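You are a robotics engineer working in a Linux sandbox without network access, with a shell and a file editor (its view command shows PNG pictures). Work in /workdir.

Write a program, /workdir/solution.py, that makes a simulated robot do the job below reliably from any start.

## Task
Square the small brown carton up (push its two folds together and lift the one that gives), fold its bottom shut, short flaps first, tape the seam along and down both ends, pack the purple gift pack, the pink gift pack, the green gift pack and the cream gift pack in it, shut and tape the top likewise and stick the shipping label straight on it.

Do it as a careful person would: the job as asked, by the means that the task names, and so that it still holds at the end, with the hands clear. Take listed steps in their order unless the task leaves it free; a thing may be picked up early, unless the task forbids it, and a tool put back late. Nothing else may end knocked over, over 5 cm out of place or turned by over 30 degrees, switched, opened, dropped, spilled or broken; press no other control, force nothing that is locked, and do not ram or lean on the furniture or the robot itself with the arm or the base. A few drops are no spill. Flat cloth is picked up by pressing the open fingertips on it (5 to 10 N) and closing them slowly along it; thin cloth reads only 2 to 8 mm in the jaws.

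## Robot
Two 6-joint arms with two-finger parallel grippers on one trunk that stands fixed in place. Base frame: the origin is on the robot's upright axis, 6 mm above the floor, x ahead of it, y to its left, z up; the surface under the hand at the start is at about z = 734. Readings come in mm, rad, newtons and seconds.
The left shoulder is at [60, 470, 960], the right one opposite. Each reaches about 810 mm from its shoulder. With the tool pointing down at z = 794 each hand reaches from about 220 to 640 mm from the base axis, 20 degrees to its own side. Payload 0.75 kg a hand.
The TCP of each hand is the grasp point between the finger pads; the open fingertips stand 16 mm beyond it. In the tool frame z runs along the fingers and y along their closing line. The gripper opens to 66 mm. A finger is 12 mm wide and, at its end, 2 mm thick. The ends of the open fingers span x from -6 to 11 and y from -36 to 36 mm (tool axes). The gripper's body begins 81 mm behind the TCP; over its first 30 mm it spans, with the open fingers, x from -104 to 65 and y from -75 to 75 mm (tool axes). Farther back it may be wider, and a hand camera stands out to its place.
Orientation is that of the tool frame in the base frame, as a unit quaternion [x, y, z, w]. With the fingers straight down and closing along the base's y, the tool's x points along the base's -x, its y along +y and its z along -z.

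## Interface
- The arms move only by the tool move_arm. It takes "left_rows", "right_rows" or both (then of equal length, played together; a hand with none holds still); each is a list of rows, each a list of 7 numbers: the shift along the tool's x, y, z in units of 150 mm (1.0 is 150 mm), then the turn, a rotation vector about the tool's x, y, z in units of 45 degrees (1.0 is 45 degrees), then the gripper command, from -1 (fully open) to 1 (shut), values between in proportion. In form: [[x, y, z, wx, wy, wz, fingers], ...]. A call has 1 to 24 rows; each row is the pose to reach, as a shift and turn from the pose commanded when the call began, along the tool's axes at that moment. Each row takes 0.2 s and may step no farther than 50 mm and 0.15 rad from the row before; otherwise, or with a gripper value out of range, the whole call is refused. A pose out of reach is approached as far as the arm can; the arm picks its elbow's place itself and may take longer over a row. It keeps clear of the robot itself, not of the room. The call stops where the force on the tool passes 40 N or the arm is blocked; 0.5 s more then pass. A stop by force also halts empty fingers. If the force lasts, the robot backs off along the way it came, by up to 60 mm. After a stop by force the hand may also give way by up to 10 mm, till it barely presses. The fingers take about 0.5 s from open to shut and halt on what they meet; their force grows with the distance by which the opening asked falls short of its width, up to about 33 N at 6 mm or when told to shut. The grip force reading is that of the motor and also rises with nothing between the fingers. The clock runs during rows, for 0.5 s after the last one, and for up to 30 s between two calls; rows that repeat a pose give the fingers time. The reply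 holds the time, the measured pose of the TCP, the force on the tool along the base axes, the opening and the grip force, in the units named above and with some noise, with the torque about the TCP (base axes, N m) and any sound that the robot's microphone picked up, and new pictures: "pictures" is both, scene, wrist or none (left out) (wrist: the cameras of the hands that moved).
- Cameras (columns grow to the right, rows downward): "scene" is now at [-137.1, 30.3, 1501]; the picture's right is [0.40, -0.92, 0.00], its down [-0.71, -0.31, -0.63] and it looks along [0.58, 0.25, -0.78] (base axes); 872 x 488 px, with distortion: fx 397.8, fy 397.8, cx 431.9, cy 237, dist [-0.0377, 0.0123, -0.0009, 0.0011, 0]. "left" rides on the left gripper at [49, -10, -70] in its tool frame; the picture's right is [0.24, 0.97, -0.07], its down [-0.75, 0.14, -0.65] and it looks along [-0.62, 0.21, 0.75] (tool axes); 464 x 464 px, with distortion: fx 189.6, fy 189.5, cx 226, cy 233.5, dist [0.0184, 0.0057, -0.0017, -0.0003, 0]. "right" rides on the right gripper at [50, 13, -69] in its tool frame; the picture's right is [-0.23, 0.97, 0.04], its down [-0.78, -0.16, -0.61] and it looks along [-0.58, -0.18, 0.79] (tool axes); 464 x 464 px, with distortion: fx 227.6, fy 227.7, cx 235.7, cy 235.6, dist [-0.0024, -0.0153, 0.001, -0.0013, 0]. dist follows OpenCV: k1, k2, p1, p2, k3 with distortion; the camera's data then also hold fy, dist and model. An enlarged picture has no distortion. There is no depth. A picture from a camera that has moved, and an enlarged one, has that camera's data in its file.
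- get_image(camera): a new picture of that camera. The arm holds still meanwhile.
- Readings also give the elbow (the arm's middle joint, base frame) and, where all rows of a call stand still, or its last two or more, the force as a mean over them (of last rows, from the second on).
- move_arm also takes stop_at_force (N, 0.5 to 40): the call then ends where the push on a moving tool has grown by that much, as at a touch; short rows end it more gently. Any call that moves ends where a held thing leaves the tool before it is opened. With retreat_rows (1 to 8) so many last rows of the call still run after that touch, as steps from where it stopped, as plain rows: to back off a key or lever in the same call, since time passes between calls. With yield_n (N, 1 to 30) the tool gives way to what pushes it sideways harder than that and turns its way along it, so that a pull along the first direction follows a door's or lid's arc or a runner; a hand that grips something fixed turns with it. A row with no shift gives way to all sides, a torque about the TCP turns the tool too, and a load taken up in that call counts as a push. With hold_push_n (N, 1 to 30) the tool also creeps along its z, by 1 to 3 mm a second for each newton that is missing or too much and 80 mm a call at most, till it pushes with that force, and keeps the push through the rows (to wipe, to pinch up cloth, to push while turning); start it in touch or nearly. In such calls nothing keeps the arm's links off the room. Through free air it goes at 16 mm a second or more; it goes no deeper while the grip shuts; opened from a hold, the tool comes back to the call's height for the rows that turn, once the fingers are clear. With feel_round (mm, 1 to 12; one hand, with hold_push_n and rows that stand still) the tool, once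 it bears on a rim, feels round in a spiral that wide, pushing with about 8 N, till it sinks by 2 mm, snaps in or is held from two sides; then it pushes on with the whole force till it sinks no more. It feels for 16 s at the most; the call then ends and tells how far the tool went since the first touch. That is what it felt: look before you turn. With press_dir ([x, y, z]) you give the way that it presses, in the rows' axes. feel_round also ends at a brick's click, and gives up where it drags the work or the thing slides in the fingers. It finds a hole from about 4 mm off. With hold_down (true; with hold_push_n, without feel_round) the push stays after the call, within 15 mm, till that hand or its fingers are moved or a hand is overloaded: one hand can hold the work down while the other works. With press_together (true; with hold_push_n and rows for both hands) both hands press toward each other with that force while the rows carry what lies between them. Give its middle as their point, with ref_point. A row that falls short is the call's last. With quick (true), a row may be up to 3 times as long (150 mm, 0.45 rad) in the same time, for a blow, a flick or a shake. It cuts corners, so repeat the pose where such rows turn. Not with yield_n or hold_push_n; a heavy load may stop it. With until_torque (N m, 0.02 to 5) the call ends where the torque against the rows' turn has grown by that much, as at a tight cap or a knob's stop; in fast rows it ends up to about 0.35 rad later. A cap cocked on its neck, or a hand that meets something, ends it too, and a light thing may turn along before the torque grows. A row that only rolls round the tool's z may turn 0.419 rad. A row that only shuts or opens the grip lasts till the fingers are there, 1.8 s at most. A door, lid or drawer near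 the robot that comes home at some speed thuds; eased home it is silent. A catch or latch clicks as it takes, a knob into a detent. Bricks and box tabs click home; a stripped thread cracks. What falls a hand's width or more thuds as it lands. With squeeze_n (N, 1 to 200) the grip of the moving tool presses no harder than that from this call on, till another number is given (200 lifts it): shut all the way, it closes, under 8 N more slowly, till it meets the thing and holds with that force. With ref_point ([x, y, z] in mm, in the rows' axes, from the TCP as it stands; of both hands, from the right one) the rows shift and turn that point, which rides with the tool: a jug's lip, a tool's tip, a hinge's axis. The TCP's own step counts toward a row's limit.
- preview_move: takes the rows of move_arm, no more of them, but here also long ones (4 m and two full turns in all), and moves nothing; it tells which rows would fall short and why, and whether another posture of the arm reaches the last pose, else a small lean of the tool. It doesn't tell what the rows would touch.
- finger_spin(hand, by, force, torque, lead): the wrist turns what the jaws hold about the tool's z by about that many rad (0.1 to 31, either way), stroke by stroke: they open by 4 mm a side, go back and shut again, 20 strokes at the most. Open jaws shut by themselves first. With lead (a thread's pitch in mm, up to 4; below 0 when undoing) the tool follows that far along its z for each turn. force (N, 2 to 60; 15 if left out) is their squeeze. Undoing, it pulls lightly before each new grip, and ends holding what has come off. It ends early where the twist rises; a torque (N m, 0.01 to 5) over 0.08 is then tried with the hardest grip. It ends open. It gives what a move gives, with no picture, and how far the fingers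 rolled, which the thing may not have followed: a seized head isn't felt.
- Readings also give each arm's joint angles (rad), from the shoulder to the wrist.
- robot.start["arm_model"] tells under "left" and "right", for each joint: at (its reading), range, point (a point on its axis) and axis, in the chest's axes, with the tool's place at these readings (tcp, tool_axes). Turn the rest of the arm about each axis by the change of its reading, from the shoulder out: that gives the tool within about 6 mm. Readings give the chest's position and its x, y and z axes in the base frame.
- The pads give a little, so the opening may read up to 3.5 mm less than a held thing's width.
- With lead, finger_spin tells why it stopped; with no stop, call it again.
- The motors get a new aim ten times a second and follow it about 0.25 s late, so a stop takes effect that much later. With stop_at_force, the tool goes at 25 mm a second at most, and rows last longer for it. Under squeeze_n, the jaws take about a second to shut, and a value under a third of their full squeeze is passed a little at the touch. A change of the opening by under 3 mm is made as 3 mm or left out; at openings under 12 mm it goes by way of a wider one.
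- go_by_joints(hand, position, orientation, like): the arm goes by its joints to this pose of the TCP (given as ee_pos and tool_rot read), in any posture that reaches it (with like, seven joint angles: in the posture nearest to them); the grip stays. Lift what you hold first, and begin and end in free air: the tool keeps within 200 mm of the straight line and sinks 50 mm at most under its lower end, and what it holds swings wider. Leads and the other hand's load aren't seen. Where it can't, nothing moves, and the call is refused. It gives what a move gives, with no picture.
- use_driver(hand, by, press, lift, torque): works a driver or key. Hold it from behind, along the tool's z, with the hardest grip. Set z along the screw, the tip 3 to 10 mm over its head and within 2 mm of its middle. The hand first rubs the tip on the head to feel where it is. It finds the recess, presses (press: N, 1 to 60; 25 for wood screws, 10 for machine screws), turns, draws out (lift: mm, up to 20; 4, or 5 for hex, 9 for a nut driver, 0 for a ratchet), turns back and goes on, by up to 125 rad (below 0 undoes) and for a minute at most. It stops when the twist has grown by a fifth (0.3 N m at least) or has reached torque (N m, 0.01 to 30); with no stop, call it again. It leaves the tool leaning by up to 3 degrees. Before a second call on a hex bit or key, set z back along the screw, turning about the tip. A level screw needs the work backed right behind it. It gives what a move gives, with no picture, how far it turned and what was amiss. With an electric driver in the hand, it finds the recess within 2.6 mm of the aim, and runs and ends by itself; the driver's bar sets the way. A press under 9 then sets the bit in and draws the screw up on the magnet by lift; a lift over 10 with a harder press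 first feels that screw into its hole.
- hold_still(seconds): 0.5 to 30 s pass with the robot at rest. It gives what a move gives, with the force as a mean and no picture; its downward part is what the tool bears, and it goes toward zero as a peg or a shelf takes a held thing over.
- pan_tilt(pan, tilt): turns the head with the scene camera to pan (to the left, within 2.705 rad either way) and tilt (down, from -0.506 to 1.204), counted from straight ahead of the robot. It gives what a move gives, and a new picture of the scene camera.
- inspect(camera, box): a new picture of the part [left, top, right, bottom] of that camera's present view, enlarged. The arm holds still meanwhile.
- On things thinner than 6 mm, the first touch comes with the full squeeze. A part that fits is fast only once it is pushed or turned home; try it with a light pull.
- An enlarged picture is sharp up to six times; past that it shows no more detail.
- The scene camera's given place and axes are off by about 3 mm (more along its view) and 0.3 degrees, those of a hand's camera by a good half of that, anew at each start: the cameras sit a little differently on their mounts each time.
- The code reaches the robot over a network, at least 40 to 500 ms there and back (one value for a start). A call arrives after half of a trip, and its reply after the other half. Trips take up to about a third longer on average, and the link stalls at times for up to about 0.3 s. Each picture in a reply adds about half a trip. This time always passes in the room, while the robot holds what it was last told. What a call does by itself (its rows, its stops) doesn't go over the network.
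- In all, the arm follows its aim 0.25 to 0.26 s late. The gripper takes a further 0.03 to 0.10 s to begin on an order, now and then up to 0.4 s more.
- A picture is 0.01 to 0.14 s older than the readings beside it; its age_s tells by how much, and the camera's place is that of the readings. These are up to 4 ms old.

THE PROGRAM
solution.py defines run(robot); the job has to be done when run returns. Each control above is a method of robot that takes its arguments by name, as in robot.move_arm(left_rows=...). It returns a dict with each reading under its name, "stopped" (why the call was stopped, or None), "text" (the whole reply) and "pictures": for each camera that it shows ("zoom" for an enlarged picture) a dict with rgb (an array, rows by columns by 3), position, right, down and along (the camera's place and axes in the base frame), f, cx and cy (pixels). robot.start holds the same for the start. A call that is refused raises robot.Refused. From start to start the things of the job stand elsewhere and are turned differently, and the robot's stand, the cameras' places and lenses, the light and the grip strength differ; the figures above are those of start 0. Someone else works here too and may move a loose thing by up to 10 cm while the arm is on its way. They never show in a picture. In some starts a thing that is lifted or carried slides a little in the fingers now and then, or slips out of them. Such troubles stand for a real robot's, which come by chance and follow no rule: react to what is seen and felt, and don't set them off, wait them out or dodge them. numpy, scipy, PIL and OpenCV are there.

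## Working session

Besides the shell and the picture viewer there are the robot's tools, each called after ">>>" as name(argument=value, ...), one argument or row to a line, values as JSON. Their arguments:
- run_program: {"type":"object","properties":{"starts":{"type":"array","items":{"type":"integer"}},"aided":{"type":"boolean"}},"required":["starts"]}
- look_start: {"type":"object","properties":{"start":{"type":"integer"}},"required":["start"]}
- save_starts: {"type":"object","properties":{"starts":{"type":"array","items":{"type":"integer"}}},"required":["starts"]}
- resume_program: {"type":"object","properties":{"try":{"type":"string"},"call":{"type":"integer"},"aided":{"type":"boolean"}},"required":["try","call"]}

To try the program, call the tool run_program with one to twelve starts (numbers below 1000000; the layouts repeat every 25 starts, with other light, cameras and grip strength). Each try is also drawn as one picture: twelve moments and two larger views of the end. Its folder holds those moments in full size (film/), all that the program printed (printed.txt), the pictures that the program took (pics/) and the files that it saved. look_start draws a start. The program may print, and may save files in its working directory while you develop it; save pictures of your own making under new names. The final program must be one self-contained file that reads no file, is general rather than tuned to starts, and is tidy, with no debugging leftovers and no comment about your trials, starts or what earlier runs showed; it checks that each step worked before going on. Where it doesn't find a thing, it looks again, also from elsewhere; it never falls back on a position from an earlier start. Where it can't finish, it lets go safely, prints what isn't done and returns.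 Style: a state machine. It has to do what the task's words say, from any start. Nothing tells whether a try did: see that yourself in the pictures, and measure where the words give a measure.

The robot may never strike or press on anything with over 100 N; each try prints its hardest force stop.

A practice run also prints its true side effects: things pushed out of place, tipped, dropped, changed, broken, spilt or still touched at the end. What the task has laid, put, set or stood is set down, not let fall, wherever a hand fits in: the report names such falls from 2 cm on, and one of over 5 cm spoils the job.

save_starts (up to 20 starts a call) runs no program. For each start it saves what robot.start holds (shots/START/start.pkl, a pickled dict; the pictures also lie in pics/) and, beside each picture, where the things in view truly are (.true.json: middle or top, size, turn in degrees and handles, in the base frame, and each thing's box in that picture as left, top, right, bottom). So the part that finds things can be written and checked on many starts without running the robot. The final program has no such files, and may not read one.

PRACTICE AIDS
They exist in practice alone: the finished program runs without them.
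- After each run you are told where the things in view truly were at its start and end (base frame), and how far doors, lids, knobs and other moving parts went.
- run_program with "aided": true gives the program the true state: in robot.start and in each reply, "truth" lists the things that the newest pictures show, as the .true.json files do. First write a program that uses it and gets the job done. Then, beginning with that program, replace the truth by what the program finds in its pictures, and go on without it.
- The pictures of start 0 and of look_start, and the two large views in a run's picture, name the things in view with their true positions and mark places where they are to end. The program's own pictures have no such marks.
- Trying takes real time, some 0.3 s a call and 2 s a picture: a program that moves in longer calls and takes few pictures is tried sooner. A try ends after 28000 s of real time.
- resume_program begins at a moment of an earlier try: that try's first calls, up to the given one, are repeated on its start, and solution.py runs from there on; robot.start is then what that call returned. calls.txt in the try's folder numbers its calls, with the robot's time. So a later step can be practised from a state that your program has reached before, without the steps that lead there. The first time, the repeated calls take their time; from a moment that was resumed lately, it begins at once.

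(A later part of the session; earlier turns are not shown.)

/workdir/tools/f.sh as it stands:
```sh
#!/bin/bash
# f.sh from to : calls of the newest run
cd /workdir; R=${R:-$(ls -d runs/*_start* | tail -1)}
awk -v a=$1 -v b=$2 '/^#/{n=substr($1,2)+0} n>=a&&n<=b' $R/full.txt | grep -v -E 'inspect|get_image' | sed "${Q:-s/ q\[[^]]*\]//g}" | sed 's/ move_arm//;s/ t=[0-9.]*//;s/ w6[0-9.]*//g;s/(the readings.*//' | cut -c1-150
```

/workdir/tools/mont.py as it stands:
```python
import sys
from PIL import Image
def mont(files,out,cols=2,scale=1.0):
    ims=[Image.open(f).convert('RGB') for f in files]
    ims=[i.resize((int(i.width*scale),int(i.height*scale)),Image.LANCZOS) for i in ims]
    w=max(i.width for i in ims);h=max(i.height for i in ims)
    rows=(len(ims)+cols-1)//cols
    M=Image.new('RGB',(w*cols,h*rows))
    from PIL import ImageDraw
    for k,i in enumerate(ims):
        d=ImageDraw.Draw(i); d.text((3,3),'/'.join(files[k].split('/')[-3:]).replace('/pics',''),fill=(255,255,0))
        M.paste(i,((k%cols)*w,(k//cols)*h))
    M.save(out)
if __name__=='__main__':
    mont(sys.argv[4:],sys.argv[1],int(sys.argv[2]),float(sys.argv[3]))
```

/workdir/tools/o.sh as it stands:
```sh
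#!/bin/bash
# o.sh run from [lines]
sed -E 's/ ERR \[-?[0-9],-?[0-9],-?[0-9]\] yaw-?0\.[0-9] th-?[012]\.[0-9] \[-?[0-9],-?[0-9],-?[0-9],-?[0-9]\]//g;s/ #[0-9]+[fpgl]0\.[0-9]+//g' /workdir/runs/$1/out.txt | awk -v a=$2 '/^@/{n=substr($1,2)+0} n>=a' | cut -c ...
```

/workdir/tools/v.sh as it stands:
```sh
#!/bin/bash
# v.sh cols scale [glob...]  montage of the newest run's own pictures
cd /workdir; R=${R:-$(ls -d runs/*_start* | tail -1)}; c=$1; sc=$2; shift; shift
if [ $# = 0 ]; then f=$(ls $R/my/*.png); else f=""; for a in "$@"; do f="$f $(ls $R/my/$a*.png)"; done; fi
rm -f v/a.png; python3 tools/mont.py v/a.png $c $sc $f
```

```bash
cd /workdir && cat dev/d.py && cat tools/go.sh && cat dev/x1.py | head -40; R=runs/133_start57 tools/f.sh 329 352 | cut -c1-220
```

```text
"""harness for the real program: logs calls, pictures, fits and pickles the job at each state"""
import sys,time,copyreg,traceback; sys.path.insert(0,'/workdir/dev')
import h
from h import *
class Tap:
    def __init__(s,robot,n=0):
        s.r=robot; s.start=robot.start; s.Refused=robot.Refused; s.n=n; s.T={}; s.new={}; s.job=None; s.full=open('full.txt','w',buffering=1); os.makedirs('my',exist_ok=True); s.peak=0; s.pics=True
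    def __reduce__(s): return (int,())
    def __getattr__(s,name):
        def f(**k):
            fr=[x for x in traceback.extract_stack() if x.filename.endswith('g_job.py')]
            r=getattr(s.r,name)(**k); s.n+=1; arms=s.job.rig.arms
            if 'left_ee_pos' in r:
                for a in arms: a.read(r); s.peak=max(s.peak,np.linalg.norm(a.force))
            if r.get('pictures'): s.new={t['name']:t for t in r.get('truth') or []}; s.T.update(s.new)
            for n,c in r.get('pictures',{}).items() if s.pics else ():
                Image.fromarray(c['rgb']).save(f'my/{s.n:03d}_{n}.png',compress_level=1)
                json.dump({**{a:(b.tolist() if hasattr(b,'tolist') else b) for a,b in c.items() if a!='rgb'},'shift':s.job.eyes.shift.tolist(),'state':getattr(s.job.state,'__name__',''),'arms':{a.side:dict(p=a.reading.p.tolist(),R=a.reading.R.tolist(),q=a.joints.tolist(),w=a.width,off=a.camera_offset.tolist()) for a in arms},'truth':s.new},open(f'my/{s.n:03d}_{n}.json','w'))
            print(f"#{s.n} L{fr[-1].lineno if fr else 0} {name}",*[f"{a.side[0]} p{I(a.pose.p)} F{I(a.force)} w{a.width} s{a.squeeze:.0f} q{I(np.degrees(a.joints))}" for a in arms if a.side+'_rows' in k or k.get('hand')==a.side],file=s.full)
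            if name not in('inspect','get_image'):
                ex=[l[:160] for l in r['text'].split('\n') if not l.startswith(('time_s','left_','right_','chest','head pan','left joints allow','right joints allow','stops so far'))]
                if ex:
                    print('   !!',ex,file=s.full); ex=[l for l in ex if 'as much as was asked' not in l and not re.fullmatch('heard:( rip,?| snap,?)+',l)]
                    if ex: print(f'   #{s.n} L{fr[-1].lineno if fr else 0} !!',*[re.sub(r'\(the readings.*|; the commanded.*|, approached as far as the arm can','',l) for l in ex])
            if name=='go_by_joints': print(f'   #{s.n} swing')
            return r
        return f
NOTE=[]
def watch(tap):
    def wrap(name,fmt):
        f=getattr(h,name); f=getattr(f,'inner',f)
        def g(*a,**k):
            r=f(*a,**k)
            try: NOTE.append(f'#{tap.n}'+fmt(r,*a))
            except Exception as e: NOTE.append(f'#{tap.n}{name}?{type(e).__name__}')
            return r
        g.inner=f; setattr(h,name,g)
    def near(F):
        c=[(np.linalg.norm(F@o-vec(*t['centre'])),F@o-t['centre']) for n,t in tap.new.items() if 'centre' in t and 'goal' not in n for o in [vec(-37,-10,0) if 'gun' in n else vec(0,0,-t['size'][2]/2) if 'pack' in n else vec(0,0,0)]]
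        c=[x for x in c if x[0]<60]
        return I(min(c,key=lambda x:x[0])[1]) if c else ''
    def cart(r,*a):
        o=f'C{r[1]:.2f} '+cstr(r[0])
        if 'small brown carton' in tap.new:
            t=truecarton(tap.new,r[0]); e=np.abs(np.r_[r[0].frame.p-t.frame.p,2*wrapped(r[0].frame.yaw-t.frame.yaw),r[0].corner-t.corner,(vec(*r[0].upper)-t.upper)*.7])
            o=f'C{r[1]:.2f}'+(I(r[0].upper) if a[3] else '')+(f'th{t.corner:.0f}' if abs(t.corner-90)>4 else '')+(' ERR '+cstr(r[0],t) if e.max()>9 else '')
        return o
    def held(r,views,shape,frame,pivot,*a):
        d=frame.inverse()@r[0]; o=f'H{r[1]:.2f}{I(d@pivot-pivot)}{I(np.degrees(rotvec(d.R)))}'
        if len(shape)>1 and 'red tape gun' in tap.new: o+='rollerErr'+I(r[0]@Gun.ROLLER-truegun(tap.new['red tape gun'],r[0])@(Gun.ROLLER+(37,10,0)))
        return o+(near(r[0]) if len(shape)==1 else '')
    wrap('find_tape',lambda r,*a:'T'+''.join('.<>#'[a+2*b] for a,b in r).replace('#####','='))
    wrap('label_stands_out',lambda r,*a:f'X{r:.2f}'); wrap('find_stuck_label',lambda r,v,p:f'X{r[1]:.2f}{I((p.inverse()@r[0]).p)}yaw{(p.inverse()@r[0]).yaw:.1f}')
    wrap('find_band',lambda r,*a:f'B{r[0]},{r[1]:.2f}'); wrap('find_carton',cart); wrap('find_held',held)
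    wrap('slide',lambda r,*a:f'S{r[1]:.2f}'+near(r[0]))
    wrap('find_tumbled_pack',lambda r,*a:f'TUMBLED{r[1]:.2f}{I(r[0].top.p)}{I(r[0].size)}')
    st=getattr(Bench.still_there,'inner',Bench.still_there)
    def still(b,arm,shape,frame,**k):
        n=len(NOTE); r=None
        try: r=st(b,arm,shape,frame,**k); return r
        finally: NOTE[n:]=[NOTE[n+7]+'/'+max(NOTE[n:]).split('S')[1]+(I((frame.inverse()@r).p) if r else '')] if len(NOTE)>n+7 else NOTE[n:]
    still.inner=st; Bench.still_there=still
    wrap('find_lying_carton',lambda r,*a:f'Ly{r[2]:.2f} th{r[1]:.0f}'+near(r[0]))
    wrap('calibrate',lambda r,*a:f'cal{r[2]:.2f} '+' '.join(str(np.degrees(z)).replace('  ',' ') for z in r[0].values())+I(r[1]))
    for n in('find_flat_carton','find_pack','find_gun','find_label'): wrap(n,lambda r,*a,n=n:f'{n[5]}{r[0]:.2f}')
def states(run):
    Job.check_bottom_short_flaps=Job.fold_top_flaps=Job.survey
    return pickle.load(open(sorted(glob.glob(f'/workdir/runs/{run}*/job.pkl'))[0],'rb'))
def main(resume=None,until=None,hook=None):
    def run(robot):
        sys.stdout=open('out.txt','w',buffering=1); tap=Tap(robot,resume[1] if resume else 0); log={}
        if resume:
            log={k:v for k,v in states(resume[0]).items() if k<=tap.n}; job=pickle.loads(log[tap.n]); job.rig.robot=tap
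        else: job=Job(tap)
        job.__dict__.setdefault('piles',[0.,0.]); job.bench.packs={c:p if isinstance(p,Pack) else Pack(p,job.bench.pack_size) for c,p in job.bench.packs.items()}
        tap.job=job; watch(tap); job.bench.__dict__.setdefault('gape',2.0)
        try:
            if hook: hook(job)
            while True:
                w=job.eyes.wide
                if w: job.eyes.wide=copy.copy(w); job.eyes.wide.tones=None
                log[tap.n]=pickle.dumps(job); job.eyes.wide=w; pickle.dump(log,open('job.pkl','wb'))
                if not job.state or job.state.__name__==until or sum(job.failures.values())>getattr(job,'most',6): break
                n,name,t0=tap.n,job.state.__name__,time.process_time(); tap.peak=0; NOTE.clear()
                try: job.step()
                finally: print(f'@{n} {name} F{tap.peak:.0f} {time.process_time()-t0:.0f}s',*NOTE)
            print(f'@{tap.n} END',job.to_do[:1])
        except Exception: print(traceback.format_exc()[-900:])
    return run
def wristview(p):
    """the view that Eyes.wrist gave for a logged picture"""
    c=loadpic(p); side=p[:-4].split('_')[-1]; A=c['arms'][side]; arm=Arm(side,pickle.load(open('/workdir/shots/0/start.pkl','rb'))); arm.motors=np.array(A['q']); arm.width=A['w']
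    return View(c,arm.pose@Pose(A['off'])@Pose(A['p'],A['R']).inverse(),arm.finger_blocks()),c,arm
#!/bin/bash
# go.sh "main args" ["extra code"]
printf "import sys; sys.path.insert(0,'/workdir/dev')\nfrom d import *\n%s\nrun=main(%s)\n" "$2" "$1" > /workdir/solution.py
from d import *
def spy(job,names=('move',),fitit=True):
    """picture and truth after each move"""
    import h
    for name in names:
        f=getattr(Rig,name); f=getattr(f,'inner',f)
        def g(rig,*a,f=f,**k):
            r=f(rig,*a,**k); c=job.bench.carton; v=job.eyes.close(c.blocks()); tap=rig.robot
            if 'small brown carton' in tap.new:
                t=truecarton(tap.new,c); L=[x.lineno for x in traceback.extract_stack() if x.filename.endswith('g_job.py')][-1:]
                print(f'  #{tap.n} L{L} true',cstr(t),'walls' if any(n.endswith('wall') and 'brown' in n for n in tap.new) else '',*[f"{x.side[0]}{I(x.pose.p)}F{I(x.force)} h{heading(x.pose.R[:,0]):.0f}" for x in rig.arms])
            return r
        g.inner=f; setattr(Rig,name,g)
def split(job):
    f=Rig.move
    def g(rig,ways,**k):
        n=max(len(w) if isinstance(w,list) else 1 for w in ways.values())
        if n==1: return f(rig,ways,**k)
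        for i in range(0,n,1 if n<8 else 2): f(rig,{a:w[i:i+(1 if n<8 else 2)] for a,w in ways.items()},**{**k,'onward':i>0 or k.get('onward',False)})
    Rig.move=g
def f(job): spy(job); split(job); job.most=sum(job.failures.values())
def g(job): spy(job); job.most=sum(job.failures.values())
def gunspy(job):
    f=Job.roll; f=getattr(f,'inner',f)
    def roll(j,*steps,**k):
        r=f(j,*steps,**k); j.eyes.close(j.bench.carton.blocks(),150); T=j.rig.robot.new; c=j.bench.carton
        mine=j.right.pose@j.gun_grip.inverse()
        def d(seam,G,off): g=seam.inverse()@G; return f"{I(g@(Gun.ROLLER+off))} sl{math.degrees(math.atan2(-g.R[2,0],g.R[0,0])):.0f} ax{I(np.degrees(np.arcsin(g.R[[0,2],2])))}"
        t=truecarton(T,c) if 'small brown carton' in T else c
        print(f'  #{j.rig.robot.n} {I(steps[-1])} me',d(c.seam,mine,(0,0,0)),'true',d(t.seam,truegun(T['red tape gun'],mine),(37,10,0)) if 'red tape gun' in T else '',f'w{j.right.width:.1f} F{I(c.seam.R.T@j.right.force)}','r'*r.count('rip')+'S'*r.count('snap'),'c',I(c.seam.inverse()@t.seam.p)); return r
    roll.inner=f; Job.roll=roll
def t(job): job.right.read(job.rig.robot.start); print("grip",job.right.squeeze,job.right.width); gunspy(job); job.most=sum(job.failures.values()); job.let_go=int
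def t2(job):
    t(job)
    job.gun_sag=0
    job.roll((162, -60, 6, 88), (160, 0, -34, 90), (158, 0, -60, 91), mm=12, onward=False)
    for x,sl in ((112,91),(100,91),(92,91),(84,91)):
        job.roll((x,0,-57,sl))
        r=job.roll((x,0,-30,sl))
        if 'rip' in r: break
#329 L819 l p[282,470,1078] F[6,0,2] w57.4 s0
#333 L772 l p[281,471,1078] F[5,-1,4] s0
#334 L776 l p[537,472,810] F[-6,-1,2] s0
#336 L780 l p[541,469,761] F[0,0,1] s0
#337 L781 l p[542,469,760] F[4,0,4] w49.4 s12
#338 L785 l p[523,470,816] F[8,0,-5] w49.4 s12
#339 L802 l p[392,19,977] F[-8,7,-4] w49.4 s13
#340 L802 l p[368,-13,953] F[-7,7,-2] w49.4 s12
#342 L804 l p[368,-11,875] F[-8,11,-1] w48.6 s11
#344 L809 l p[369,-16,766] F[0,0,5] w48.3 s12
#345 L810 l p[369,-17,766] F[6,-8,4] w48.3 s13
#346 L810 l p[369,-17,765] F[-3,2,4] w48.3 s12
#347 L814 l p[370,-17,765] F[3,-5,1] w57.4 s0
#348 L815 l p[369,-18,906] F[9,-11,0] w57.4 s0
#350 L818 l p[371,-13,959] F[7,-8,1] w57.4 s0
#351 L819 l p[311,448,1077] F[5,-1,2] w57.4 s0
#352 L819 l p[282,471,1078] F[6,0,2] w57.4 s0
```

```bash
cd /workdir && ls runs/133_start57/my | sed -n 1,400p | grep -E "^(31|32|34|36|38)" | grep png | tr '\n' ' '; R=runs/133_start57 tools/v.sh 4 0.5 319 341 363 386; for s in 57 54 53 56; do echo $s; grep -E "L(781|785|802|804|809) " runs/133_start$s/full.txt | awk '{print $1,$2,$6,$7,$8}' | tr '\n' ';'; echo; done
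```

```text
310_zoom.png 313_left.png 319_zoom.png 321_left.png 327_left.png 341_zoom.png 343_left.png 349_left.png 363_zoom.png 365_left.png 380_left.png 386_zoom.png 388_left.png 57
#315 L781 F[2,0,5] w48.6 s13;#316 L785 F[4,-1,-7] w48.3 s12;#317 L802 F[-6,2,-5] w48.3 s12;#318 L802 F[-6,7,-3] w48.3 s12;#320 L804 F[-5,8,0] w48.3 s12;#322 L809 F[2,-1,4] w48.3 s12;#337 L781 F[4,0,4] w49.4 s12;#338 L785 F[8,0,-5] w49.4 s12;#339 L802 F[-8,7,-4] w49.4 s13;#340 L802 F[-7,7,-2] w49.4 s12;#342 L804 F[-8,11,-1] w48.6 s11;#344 L809 F[0,0,5] w48.3 s12;#360 L781 F[-6,1,4] w49.4 s13;#361 L785 F[9,-2,-4] w49.4 s12;#362 L802 F[-6,7,-3] w49.4 s12;#364 L804 F[-6,9,0] w48.3 s12;#366 L809 F[-1,3,18] w49.4 s13;#382 L781 F[0,-1,1] w48.3 s12;#383 L785 F[5,-1,-5] w48.3 s12;#384 L802 F[-7,2,-5] w48.3 s12;#385 L802 F[-7,9,-4] w48.3 s12;#387 L804 F[-8,11,-2] w48.3 s12;#389 L809 F[1,-1,1] w48.3 s12;
54
#93 L781 F[1,1,7] w45.1 s14;#94 L785 F[5,-3,-5] w45.1 s14;#331 L781 F[-1,0,4] w45.1 s14;#332 L785 F[4,-1,-4] w45.1 s15;#333 L802 F[-6,7,-2] w45.1 s15;#335 L804 F[-5,7,-2] w45.1 s14;#337 L809 F[3,0,10] w45.1 s14;#350 L781 F[-2,1,2] w45.1 s14;#351 L785 F[6,0,-4] w45.1 s15;#352 L802 F[-8,8,-4] w45.1 s15;#354 L804 F[-7,9,-1] w45.1 s14;#356 L809 F[-4,6,6] w45.1 s15;#371 L781 F[-2,1,2] w45.3 s14;#372 L785 F[8,-4,-5] w45.3 s14;#373 L802 F[-6,6,-1] w45.3 s14;#375 L804 F[-5,7,-1] w45.3 s13;#377 L809 F[0,-1,-5] w45.3 s14;#394 L781 F[-1,1,5] w45.1 s14;#395 L785 F[7,-3,-4] w45.1 s14;#396 L802 F[-6,7,-2] w45.1 s14;#398 L804 F[-6,7,-2] w45.1 s14;#400 L809 F[-2,3,1] w45.1 s14;#415 L781 F[-6,1,4] w45.6 s14;#416 L785 F[9,-3,-3] w45.6 s14;#417 L802 F[-7,8,-3] w45.6 s13;#419 L804 F[-6,8,-2] w45.6 s14;#421 L809 F[2,-2,2] w45.6 s14;
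53
#290 L781 F[0,1,4] w46.4 s13;#291 L785 F[6,-2,-6] w46.4 s12;#292 L802 F[-6,6,-2] w46.4 s12;#294 L804 F[-5,8,0] w46.4 s13;#296 L809 F[1,-1,5] w46.4 s13;#311 L781 F[3,-1,3] w50.8 s13;#312 L785 F[12,-6,-4] w50.0 s12;#313 L802 F[-6,4,-4] w50.0 s12;#314 L802 F[-7,7,-2] w50.0 s13;#316 L804 F[-8,9,-2] w50.0 s12;#318 L809 F[2,-1,3] w50.0 s12;#332 L781 F[0,0,3] w47.2 s13;#333 L785 F[7,-2,-4] w47.2 s12;#334 L802 F[-6,6,-2] w47.2 s12;#335 L802 F[-6,6,-3] w47.2 s12;#337 L804 F[-5,7,0] w47.2 s12;#339 L809 F[2,0,2] w47.2 s12;#353 L781 F[-2,-1,2] w46.4 s13;#354 L785 F[6,-2,-5] w46.4 s13;#355 L802 F[-6,8,-3] w46.4 s12;#357 L804 F[-6,7,-1] w46.4 s12;#359 L809 F[1,-1,2] w46.4 s12;
56
#64 L781 F[-4,3,2] w48.2 s12;#65 L785 F[10,-7,-4] w47.9 s13;#303 L781 F[-1,0,3] w46.5 s12;#304 L785 F[8,-1,-6] w46.2 s12;#305 L802 F[-6,7,-2] w46.2 s13;#307 L804 F[-6,7,-2] w46.2 s13;#309 L809 F[-1,0,2] w46.2 s12;#324 L781 F[-1,0,2] w46.2 s12;#325 L785 F[2,-2,-6] w46.2 s12;#326 L802 F[-7,7,-4] w46.2 s12;#328 L804 F[-8,8,-2] w46.2 s12;#330 L809 F[0,0,1] w46.2 s12;#347 L781 F[0,0,2] w46.2 s13;#348 L785 F[6,0,-5] w46.2 s12;#349 L802 F[-6,7,-2] w46.2 s12;#351 L804 F[-5,7,-2] w46.2 s12;#353 L809 F[1,0,1] w46.2 s13;#368 L781 F[1,0,2] w46.2 s12;#369 L785 F[5,0,-6] w46.2 s13;#370 L802 F[-8,7,-3] w46.2 s12;#372 L804 F[-4,5,0] w46.2 s12;#374 L809 F[2,-2,3] w46.2 s12;
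```

View /workdir/v/a.png

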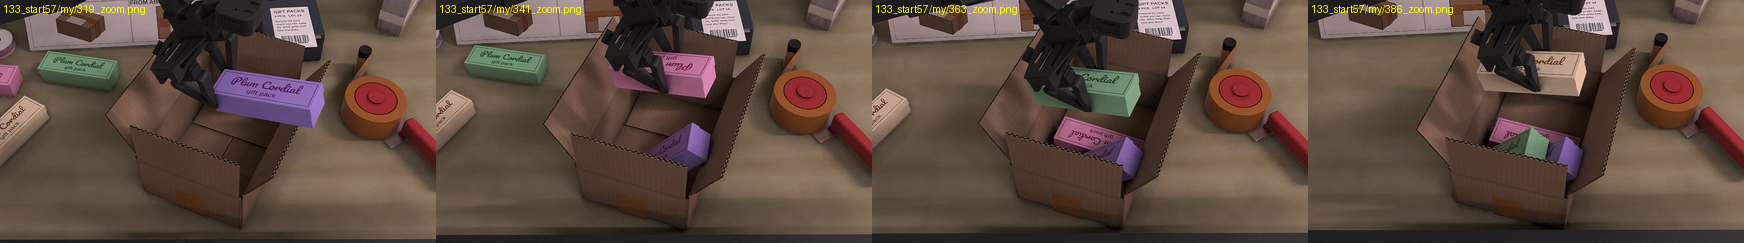

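```bash
cd /workdir && ls runs/133_start54/my | grep png | grep -E "^(3[2-9]|4[0-2])" | tr '\n' ' '; W=220 tools/o.sh 133_start54 320 8; R=runs/133_start57 tools/v.sh 4 0.9 310 313 321 327
```

```text
323_zoom.png 324_zoom.png 325_scene.png 326_zoom.png 329_left.png 334_zoom.png 336_left.png 340_left.png 343_zoom.png 344_scene.png 345_zoom.png 348_left.png 353_zoom.png 355_left.png 360_left.png 364_zoom.png 365_scene.png 366_zoom.png 369_left.png 374_zoom.png 376_left.png 385_zoom.png 386_scene.png 387_zoom.png 388_scene.png 389_zoom.png 392_left.png 397_zoom.png 399_left.png 405_left.png 408_zoom.png 409_scene.png 410_zoom.png 413_left.png 418_zoom.png 420_left.png 426_left.png @323 pack_gift F11 2s #324C0.77 [382,13,798] yaw64.5 th92.1 [-1,1,-30,-28] #329S0.79/0.79[-1,0,0] #334C0.77 [382,13,798] yaw64.6 th92.3 [-1,2,-30,-28] #336H0.81[-2,0,0][0,0,0] #340S0.83
@342 pack_gift F13 2s #343C0.74 [382,13,798] yaw64.6 th92.2 [-1,1,-30,-28] #348S0.78/0.78[3,1,0] #353C0.74 [382,13,799] yaw64.5 th92.2 [-1,1,-30,-28] #355H0.81[-2,0,2][0,-1,0] #360S0.78
   #377 L809 !! stopped in row 13 (left hand): the force on the tool passed its limit at 42 N 
pack_gift: stopped in row 13 (left hand): the force on the tool passed its limit at 42 N (the readings are from after the stop)
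@363 pack_gift F10 2s #364C0.75 [382,13,799] yaw64.5 th92.2 [-1,1,-30,-28] #369S0.81/0.81[2,2,0] #374C0.75 [382,13,799] yaw64.5 th92.3 [-1,2,-30,-28] #376H0.75[-5,-1,4][0,0,-1]
@384 pack_gift F12 2s #385C0.75 [382,13,799] yaw64.5 th92.1 [0,2,-30,-28] #392S0.78/0.78[3,2,0] #397C0.74 [381,13,799] yaw64.5 th92.1 [0,2,-30,-28] #399H0.45[9,0,-6][2,-21,-2] #405S0.81
@407 pack_gift F13 2s #408C0.74 [382,13,799] yaw64.5 th92.5 [2,2,-30,-28] #413S0.77/0.77[5,-1,0] #418C0.73 [381,13,799] yaw64.5 th92.3 [2,2,-30,-27] #420H0.49[9,0,-4][1,-17,0] #426S0.75
@429 fold_top_short_flaps F12 1s #430C0.73 [381,13,799] yaw64.5 th92.3 [2,2,-30,-28] #446C0.74 [379,12,799] yaw64.0 th91.7 [108,83,-30,-28]
```

View /workdir/v/a.png

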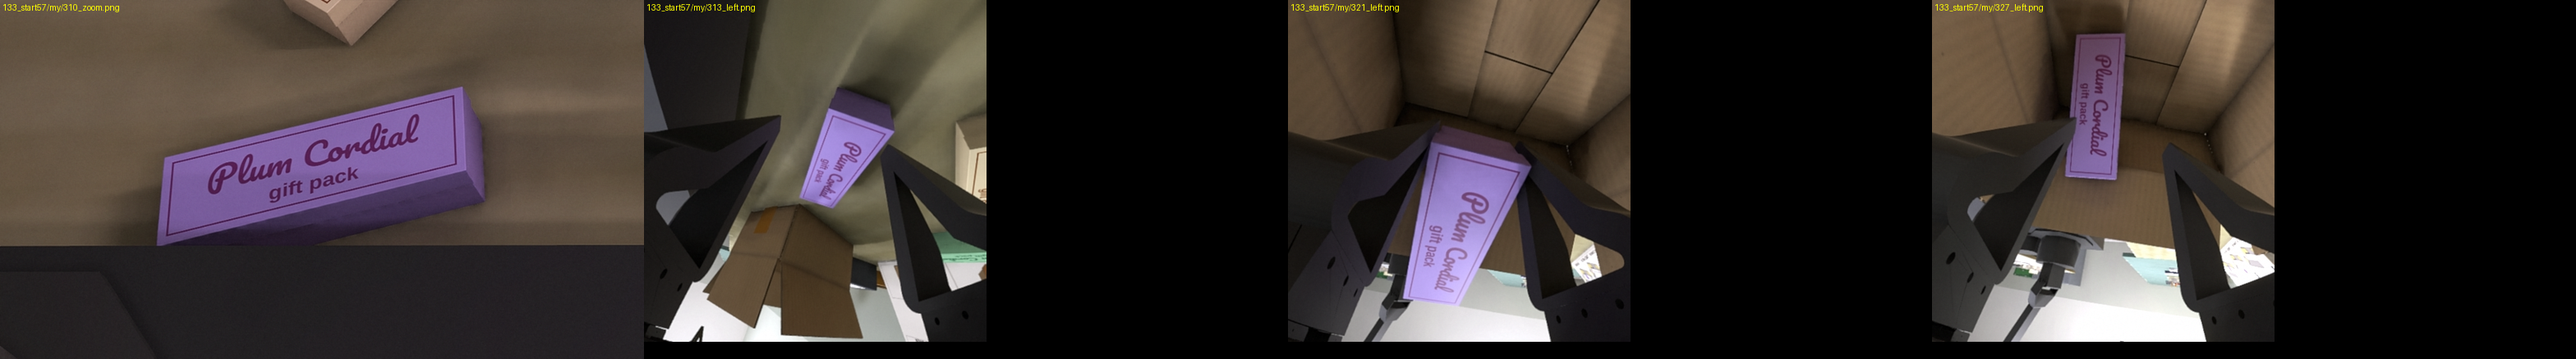

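```bash
cd /workdir && R=runs/133_start54 tools/f.sh 370 404 | cut -c1-200; R=runs/133_start54 tools/v.sh 5 0.6 360 374 376 385 397 399 405 418 420 426; cat runs/1[23]*_start*/out.txt | grep -E "^@[0-9]+ (pack_gift|clear_packs)" | grep -oE "S0\.[0-9]+/0\.[0-9]+(\[[-0-9,]*\])?" | sort | awk '{printf "%s ",$0}' | cut -c1-1500
```

```text
#370 L780 l p[536,238,768] F[1,-1,3] s0
#371 L781 l p[535,238,766] F[-2,1,2] w45.3 s14
#372 L785 l p[519,247,822] F[8,-4,-5] w45.3 s14
#373 L802 l p[346,17,964] F[-6,6,-1] w45.3 s14
#375 L804 l p[344,16,884] F[-5,7,-1] w45.3 s13
#377 L809 l p[323,35,830] F[0,-1,-5] w45.3 s14
   !! ['stopped in row 13 (left hand): the force on the tool passed its limit at 42 N 
#378 L54 r p[280,-468,1077] F[-2,0,-2] s0
#379 L829 l p[324,35,987] F[0,0,-4] w45.3 s14
#380 L830 l p[539,231,842] F[-7,3,0] w45.3 s14
#381 L830 l p[542,229,793] F[1,-1,1] w45.3 s14
#382 L54 l p[542,229,793] F[0,0,2] s0
#383 L56 l p[539,240,888] F[1,0,-4] s0
#384 L57 l p[280,476,1082] F[4,1,3] s0
#390 L772 l p[278,477,1082] F[5,0,2] s0
#391 L776 l p[542,223,844] F[-6,3,1] s0
#393 L780 l p[548,220,796] F[0,-2,3] s0
#394 L781 l p[547,219,794] F[-1,1,5] w45.1 s14
#395 L785 l p[529,231,847] F[7,-3,-4] w45.1 s14
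#396 L802 l p[346,17,997] F[-6,7,-2] w45.1 s14
#398 L804 l p[348,13,916] F[-6,7,-2] w45.1 s14
#400 L809 l p[325,17,851] F[-2,3,1] w45.1 s14
#401 L810 l p[322,17,847] F[1,1,1] w45.1 s14
#402 L810 l p[321,18,843] F[-6,6,-1] w45.1 s14
#403 L814 l p[321,18,844] F[-4,5,0] w54.1 s0
#404 L815 l p[345,8,962] F[5,-7,0] w54.1 s0
S0.18/0.66 S0.28/0.67 S0.29/0.31 S0.45/0.46[-8,3,0] S0.46/0.46[-9,4,0] S0.46/0.52[-11,0,0] S0.49/0.53[-3,-5,0] S0.52/0.52[10,6,0] S0.54/0.59[-1,17,0] S0.55/0.84 S0.63/0.63[-12,1,0] S0.64/0.64[-9,-1,0] S0.65/0.65[-8,-1,0] S0.71/0.71[0,-6,0] S0.71/0.74[-12,1,0] S0.77/0.77[-1,1,0] S0.77/0.77[-7,1,0] S0.77/0.77[-8,0,0] S0.77/0.77[2,-3,0] S0.77/0.77[5,-1,0] S0.77/0.77[8,-1,0] S0.77/0.77[8,-9,10] S0.78/0.78[-1,0,0] S0.78/0.78[-2,1,0] S0.78/0.78[-2,2,0] S0.78/0.78[-3,4,0] S0.78/0.78[-4,0,0] S0.78/0.78[-4,4,0] S0.78/0.78[-5,2,0] S0.78/0.78[-5,3,0] S0.78/0.78[-8,2,0] S0.78/0.78[-9,-1,0] S0.78/0.78[-9,1,0] S0.78/0.78[0,0,0] S0.78/0.78[0,0,0] S0.78/0.78[1,-1,0] S0.78/0.78[1,1,0] S0.78/0.78[1,2,0] S0.78/0.78[3,1,0] S0.78/0.78[3,2,0] S0.78/0.78[5,4,0] S0.79/0.79[-1,0,0] S0.79/0.79[-1,0,0] S0.79/0.79[-2,-3,0] S0.79/0.79[-2,1,0] S0.79/0.79[-3,-1,0] S0.79/0.79[-4,-1,0] S0.79/0.79[-4,2,0] S0.79/0.79[-5,1,0] S0.79/0.79[-5,2,0] S0.79/0.79[-6,-1,0] S0.79/0.79[-6,-1,0] S0.79/0.79[-6,0,0] S0.79/0.79[-6,1,0] S0.79/0.79[-7,0,0] S0.79/0.79[-7,2,0] S0.79/0.79[-8,1,0] S0.79/0.79[0,-3,0] S0.79/0.79[0,1,0] S0.79/0.79[0,1,0] S0.79/0.79[0,1,0] S0.79/0.79[0,3,0] S0.79/0.79[0,4,0] S0.79/0.79[3,0,0] S0.79/0.79[4,0,0] S0.79/0.79[5,-3,0] S0.79/0.79[7,-2,0] S0.80/0.80[-1,-1,0] S0.80/0.80[-2,-3,0] S0.80/0.80[-2,0,0] S0.80/0.80[-2,1,0] S0.80/0.80[-2,2,0] S0.80/0.80[-5,0,0] S0.80/0.80[-5,1,0] S0.80/0.80[-7,-1,0] S0.80/0.80[-7,-2,0] S0.80/0.80[-7,0,0] S0.80/0.80[0,0,0] S0.80/0.80[2,-2,0] S0.80/0.80[3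,0,0] S0.80/0.80
```

View /workdir/v/a.png

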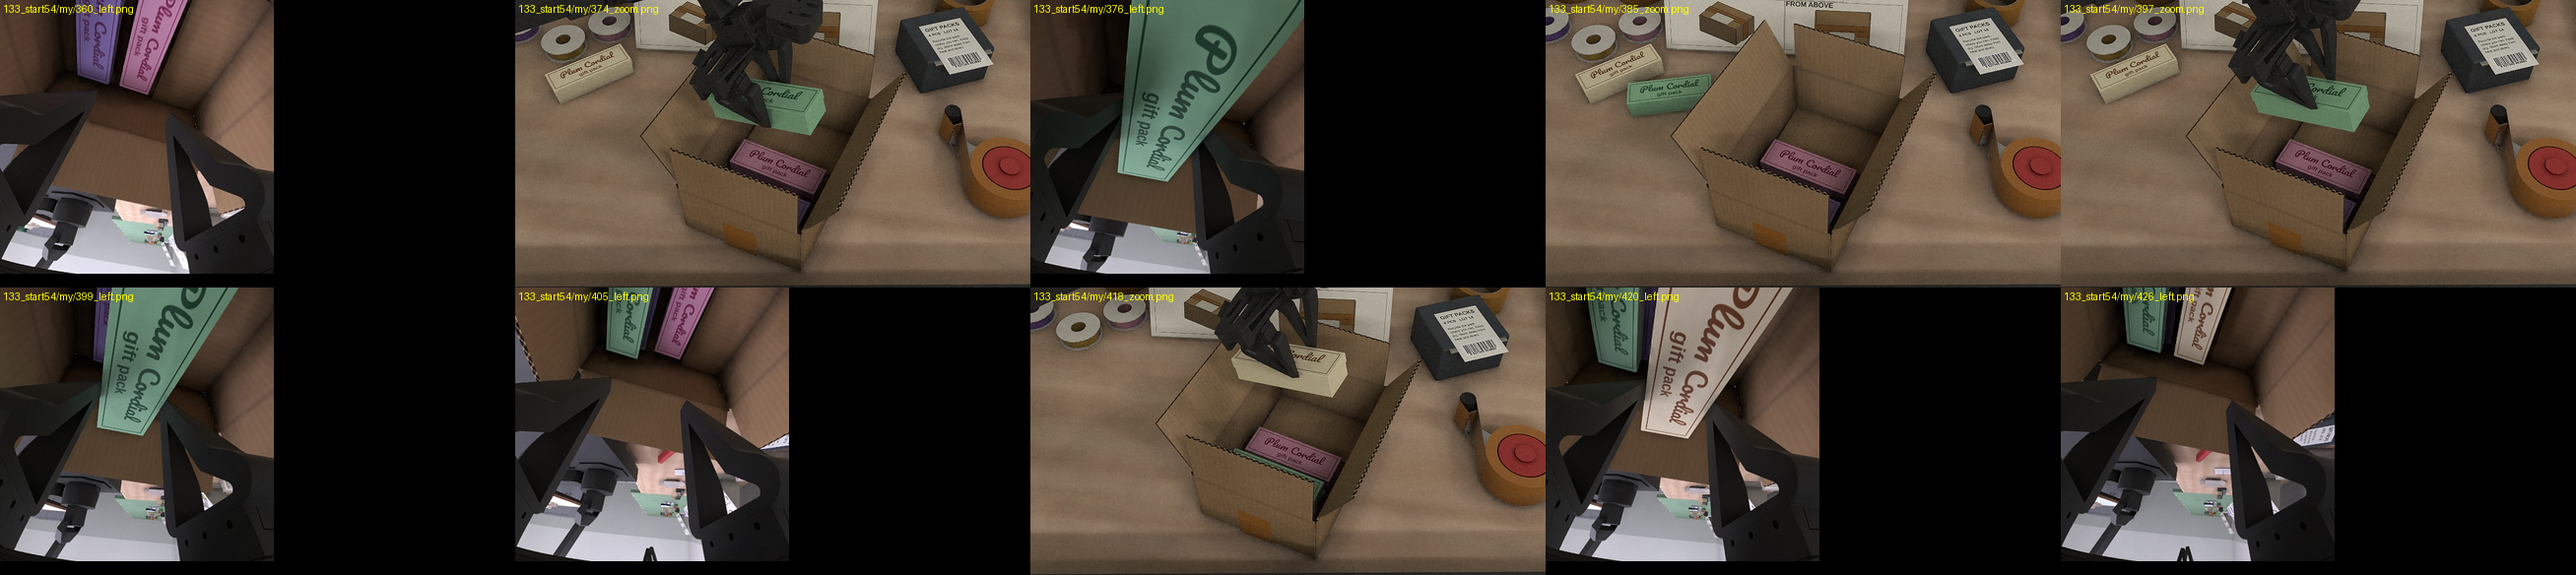

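```bash
cd /workdir && grep -A1 "^#377" runs/133_start54/full.txt; sed -n 376,380p runs/133_start54/calls.txt | cut -c1-600; cat runs/1*_start*/full.txt | grep "!!" | grep -i "stopped" | sed -E 's/[0-9]+/N/g' | sort | uniq -c | sort -rn | cut -c1-420 | head
```

```text
#377 L809 move_arm l p[323,35,830] F[0,-1,-5] w45.3 s14 q[52,45,68,19,76,-66]
   !! ['stopped in row 13 (left hand): the force on the tool passed its limit at 42 N (the readings are from after the stop); the commanded pose is now the measured one']
376 806.8 s get_image
377 810.7 s move_arm
378 812.1 s move_arm
379 815.0 s move_arm
380 819.6 s move_arm
     69    !! ["stopped in row N (right hand): the force on the tool changed by as much as was asked; the commanded pose now lies on the row's line, as far along as the tool g"]
     66    !! ["stopped in row N (left hand): the force on the tool changed by as much as was asked; the commanded pose now lies on the row's line, as far along as the tool go"]
      7    !! ['stopped in row N (right hand): the force on the tool passed its limit at N N (the readings are from after the stop); the commanded pose is now the measured one']
      6    !! ['stopped in row N (left hand): the force on the tool passed its limit at N N (the readings are from after the stop); the commanded pose is now the measured one']
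      5    !! ['stopped in row N (left hand): the held thing left the tool; the commanded pose is now the measured one']
      4    !! ['stopped in row N (right hand): the held thing left the tool; the commanded pose is now the measured one']
      3    !! ['stopped in row N (right hand): the arm was blocked; the commanded pose is now the measured one']
      3    !! ["stopped in row N (left hand): the force on the tool changed by as much as was asked; the commanded pose now lies on the row's line, as far along as the tool got"]
      1    !! ['stopped in row N (right hand): the force on the tool passed its limit at N N (the readings are from after the stop); the commanded pose is now the measured on']
      1    !! ['heard: thud', 'stopped in row N (left hand): the held thing left the tool; the commanded pose is now the measured one']
```

```bash
cd /workdir && for f in runs/1[0-3][0-9]_start*/full.txt; do n=$(grep -n "force on the tool passed" $f | head -1 | cut -d: -f1); if [ -n "$n" ]; then echo "== $f"; sed -n "$((n-2)),$((n+9))p" $f | grep -v "inspect\|get_image" | cut -c1-150; fi; done 2>/dev/null | head -120
```

```text
== runs/115_start26/full.txt
#435 L650 move_arm r p[303,-75,846] F[-3,-2,3] w0.0 s21 q[43,35,131,-41,-69,-116]
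#436 L651 move_arm l p[352,144,848] F[1,2,1] w0.0 s21 q[23,37,121,-78,-74,-103] r p[314,-61,848] F[0,-2,1] w0.0 s0 q[45,35,128,-38,-66,-114]
   !! ['stopped in row 5 (right hand): the force on the tool passed its limit at 40 N (the readings are from after the stop); the commanded pose is no
#437 L56 move_arm r p[307,-109,883] F[4,3,-5] w0.0 s0 q[38,26,138,-45,-68,-114]
#438 L57 move_arm r p[455,-219,904] F[0,0,-6] w0.0 s0 q[27,11,131,-32,-23,-81]
#439 L57 go_by_joints r p[479,-341,925] F[1,-1,-4] w0.0 s0 q[19,2,126,-23,13,-57]
#440 L57 move_arm r p[283,-470,1076] F[1,0,-4] w0.0 s0 q[0,-25,112,0,94,0]
#441 L56 move_arm l p[356,192,883] F[4,-2,-4] w0.0 s21 q[15,30,125,-87,-77,-100]
#442 L57 move_arm l p[545,320,943] F[0,0,-3] w0.0 s21 q[10,12,121,-59,-23,-68]
#443 L57 go_by_joints l p[538,441,972] F[1,0,-4] w0.0 s21 q[7,2,119,-41,13,-47]
#444 L57 move_arm l p[284,470,1077] F[0,-1,-2] w0.0 s21 q[0,-25,112,0,94,0]
== runs/115_start27/full.txt
#129 L252 move_arm r p[348,-165,848] F[-2,-35,3] w0.0 s24 q[40,16,116,27,35,24]
#130 L258 move_arm r p[347,-165,845] F[-1,-1,-2] w0.0 s24 q[39,16,116,27,35,24]
   !! ['stopped in row 4 (right hand): the force on the tool passed its limit at 41 N (the readings are from after the stop); the commanded pose is no
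#131 L56 move_arm r p[347,-182,926] F[0,0,-3] w0.0 s24 q[37,5,114,22,47,29]
#132 L57 move_arm r p[280,-472,1080] F[2,0,0] w0.0 s24 q[-2,-27,112,1,93,-2]
#133 L56 move_arm l p[370,271,818] F[5,-2,-4] w0.0 s24 q[19,16,126,47,38,-22]
#134 L57 move_arm l p[283,469,1078] F[0,-1,-3] w0.0 s24 q[0,-26,112,0,94,0]
== runs/115_start36/full.txt
#90 L101 move_arm l p[314,187,789] F[2,-1,2] w0.0 s19 q[45,21,120,12,32,39] r p[333,-140,785] F[1,0,2] w0.0 s18 q[47,28,107,12,38,34]
#91 L102 move_arm l p[314,186,768] F[1,-4,1] w0.0 s20 q[45,24,120,14,28,36] r p[332,-138,772] F[-4,-4,0] w0.0 s0 q[47,30,108,12,36,34]
   !! ['stopped in row 7 (right hand): the force on the tool passed its limit at 44 N (the readings are from after the stop); the commanded pose is no
#92 L56 move_arm r p[334,-148,847] F[-1,0,-4] w0.0 s0 q[46,20,107,10,47,35]
#93 L57 move_arm r p[285,-470,1080] F[5,0,2] w0.0 s0 q[0,-26,111,0,94,0]
#94 L56 move_arm l p[313,195,847] F[-1,2,-4] w0.0 s20 q[44,12,120,10,41,40]
#95 L57 move_arm l p[280,471,1081] F[0,0,-3] w0.0 s20 q[-1,-27,112,1,94,-1]
== runs/116_start36/full.txt
#90 L101 move_arm l p[315,188,789] F[2,-1,2] w0.0 s19 q[45,21,120,11,32,40] r p[334,-141,785] F[1,0,2] w0.0 s18 q[47,28,108,12,38,34]
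#91 L102 move_arm l p[315,187,769] F[0,-3,1] w0.0 s20 q[45,24,120,12,28,38] r p[334,-138,772] F[-2,-1,0] w0.0 s0 q[47,30,108,13,36,32]
   !! ['stopped in row 7 (right hand): the force on the tool passed its limit at 44 N (the readings are from after the stop); the commanded pose is no
#92 L56 move_arm r p[335,-149,846] F[-1,0,-4] w0.0 s0 q[46,20,107,10,47,35]
#93 L57 move_arm r p[282,-468,1082] F[4,0,3] w0.0 s0 q[0,-26,111,0,94,0]
#94 L56 move_arm l p[314,197,847] F[-2,0,-4] w0.0 s20 q[44,12,120,9,41,41]
#95 L57 move_arm l p[283,474,1079] F[0,0,-4] w0.0 s19 q[-2,-26,112,1,94,-2]
== runs/121_start36/full.txt
#90 L101 move_arm l p[314,188,789] F[2,-2,2] w0.0 s20 q[45,21,120,11,32,40] r p[336,-141,785] F[2,0,2] w0.0 s17 q[47,28,107,12,38,34]
#91 L102 move_arm l p[314,188,768] F[0,-1,0] w0.0 s19 q[45,24,120,13,28,38] r p[336,-138,772] F[-3,-2,0] w0.0 s0 q[47,30,107,12,36,33]
   !! ['stopped in row 7 (right hand): the force on the tool passed its limit at 47 N (the readings are from after the stop); the commanded pose is no
#92 L56 move_arm r p[338,-148,847] F[0,0,-4] w0.0 s0 q[46,20,106,10,47,35]
#93 L57 move_arm r p[284,-470,1079] F[4,0,3] w0.0 s0 q[-1,-26,111,0,94,0]
#94 L56 move_arm l p[313,198,846] F[-1,0,-4] w0.0 s20 q[44,12,120,10,41,41]
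#95 L57 move_arm l p[283,473,1079] F[0,0,-4] w0.0 s19 q[-1,-26,111,1,94,-1]
== runs/123_start14/full.txt
#67 L800 move_arm l p[406,442,814] F[2,0,1] w50.6 s12 q[10,22,113,-12,56,107]
#68 L800 move_arm l p[411,442,785] F[1,-1,5] w50.4 s14 q[11,26,113,-14,51,109]
   !! ['stopped in row 8 (left hand): the force on the tool passed its limit at 42 N (the readings are from after the stop); the commanded pose is now
#69 L54 move_arm r p[285,-470,1081] F[-2,0,-1] w66.0 s0 q[0,-27,112,0,92,0]
#70 L800 move_arm l p[401,443,813] F[0,-1,-6] w50.4 s14 q[10,22,113,-12,57,107]
#71 L800 move_arm l p[411,443,784] F[-15,1,37] w49.9 s13 q[10,26,113,-13,51,110]
#72 L54 move_arm l p[410,443,786] F[-2,0,9] w65.1 s0 q[10,26,113,-14,51,110]
#73 L56 move_arm l p[417,433,866] F[0,0,-4] w66.0 s0 q[12,17,108,-11,65,107]
#74 L57 move_arm l p[283,471,1084] F[4,0,2] w66.0 s0 q[-1,-26,111,0,95,-1]
#77 L54 move_arm r p[285,-470,1081] F[0,1,-2] w66.0 s0 q[0,-27,112,0,92,0]
== runs/133_start54/full.txt
#377 L809 move_arm l p[323,35,830] F[0,-1,-5] w45.3 s14 q[52,45,68,19,76,-66]
   !! ['stopped in row 13 (left hand): the force on the tool passed its limit at 42 N (the readings are from after the stop); the commanded pose is no
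#378 L54 move_arm r p[280,-468,1077] F[-2,0,-2] w65.7 s0 q[1,-26,112,0,94,1]
#379 L829 move_arm l p[324,35,987] F[0,0,-4] w45.3 s14 q[51,35,54,19,96,-60]
#380 L830 move_arm l p[539,231,842] F[-7,3,0] w45.3 s14 q[23,36,79,13,54,-64]
#381 L830 move_arm l p[542,229,793] F[1,-1,1] w45.3 s14 q[23,42,80,14,47,-66]
#382 L54 move_arm l p[542,229,793] F[0,0,2] w66.0 s0 q[23,42,80,14,47,-66]
#383 L56 move_arm l p[539,240,888] F[1,0,-4] w66.0 s0 q[21,31,80,15,56,-65]
#384 L57 move_arm l p[280,476,1082] F[4,1,3] w66.0 s0 q[-5,-27,112,3,94,-4]
== runs/133_start57/full.txt
#66 L102 move_arm l p[333,246,764] F[-7,12,34] w0.0 s18 q[35,22,126,17,26,24] r p[350,-78,763] F[-7,-11,28] w0.0 s17 q[51,39,92,10,43,39]
#67 L103 move_arm l p[334,242,765] F[4,-5,3] w0.0 s0 q[36,22,125,18,26,24] r p[351,-79,768] F[-4,-6,2] w0.0 s16 q[50,38,93,11,42,39]
   !! ['stopped in row 2 (left hand): the force on the tool passed its limit at 47 N (the readings are from after the stop); the commanded pose is now
#68 L56 move_arm r p[352,-87,843] F[0,1,-4] w0.0 s16 q[50,29,92,9,51,40]
#69 L57 move_arm r p[285,-466,1079] F[5,0,2] w0.0 s17 q[1,-25,111,0,94,0]
#70 L56 move_arm l p[331,255,841] F[-1,0,-4] w0.0 s0 q[34,9,125,12,39,29]
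#71 L57 move_arm l p[282,471,1076] F[1,-2,-4] w0.0 s0 q[-1,-26,112,0,94,-1]
```

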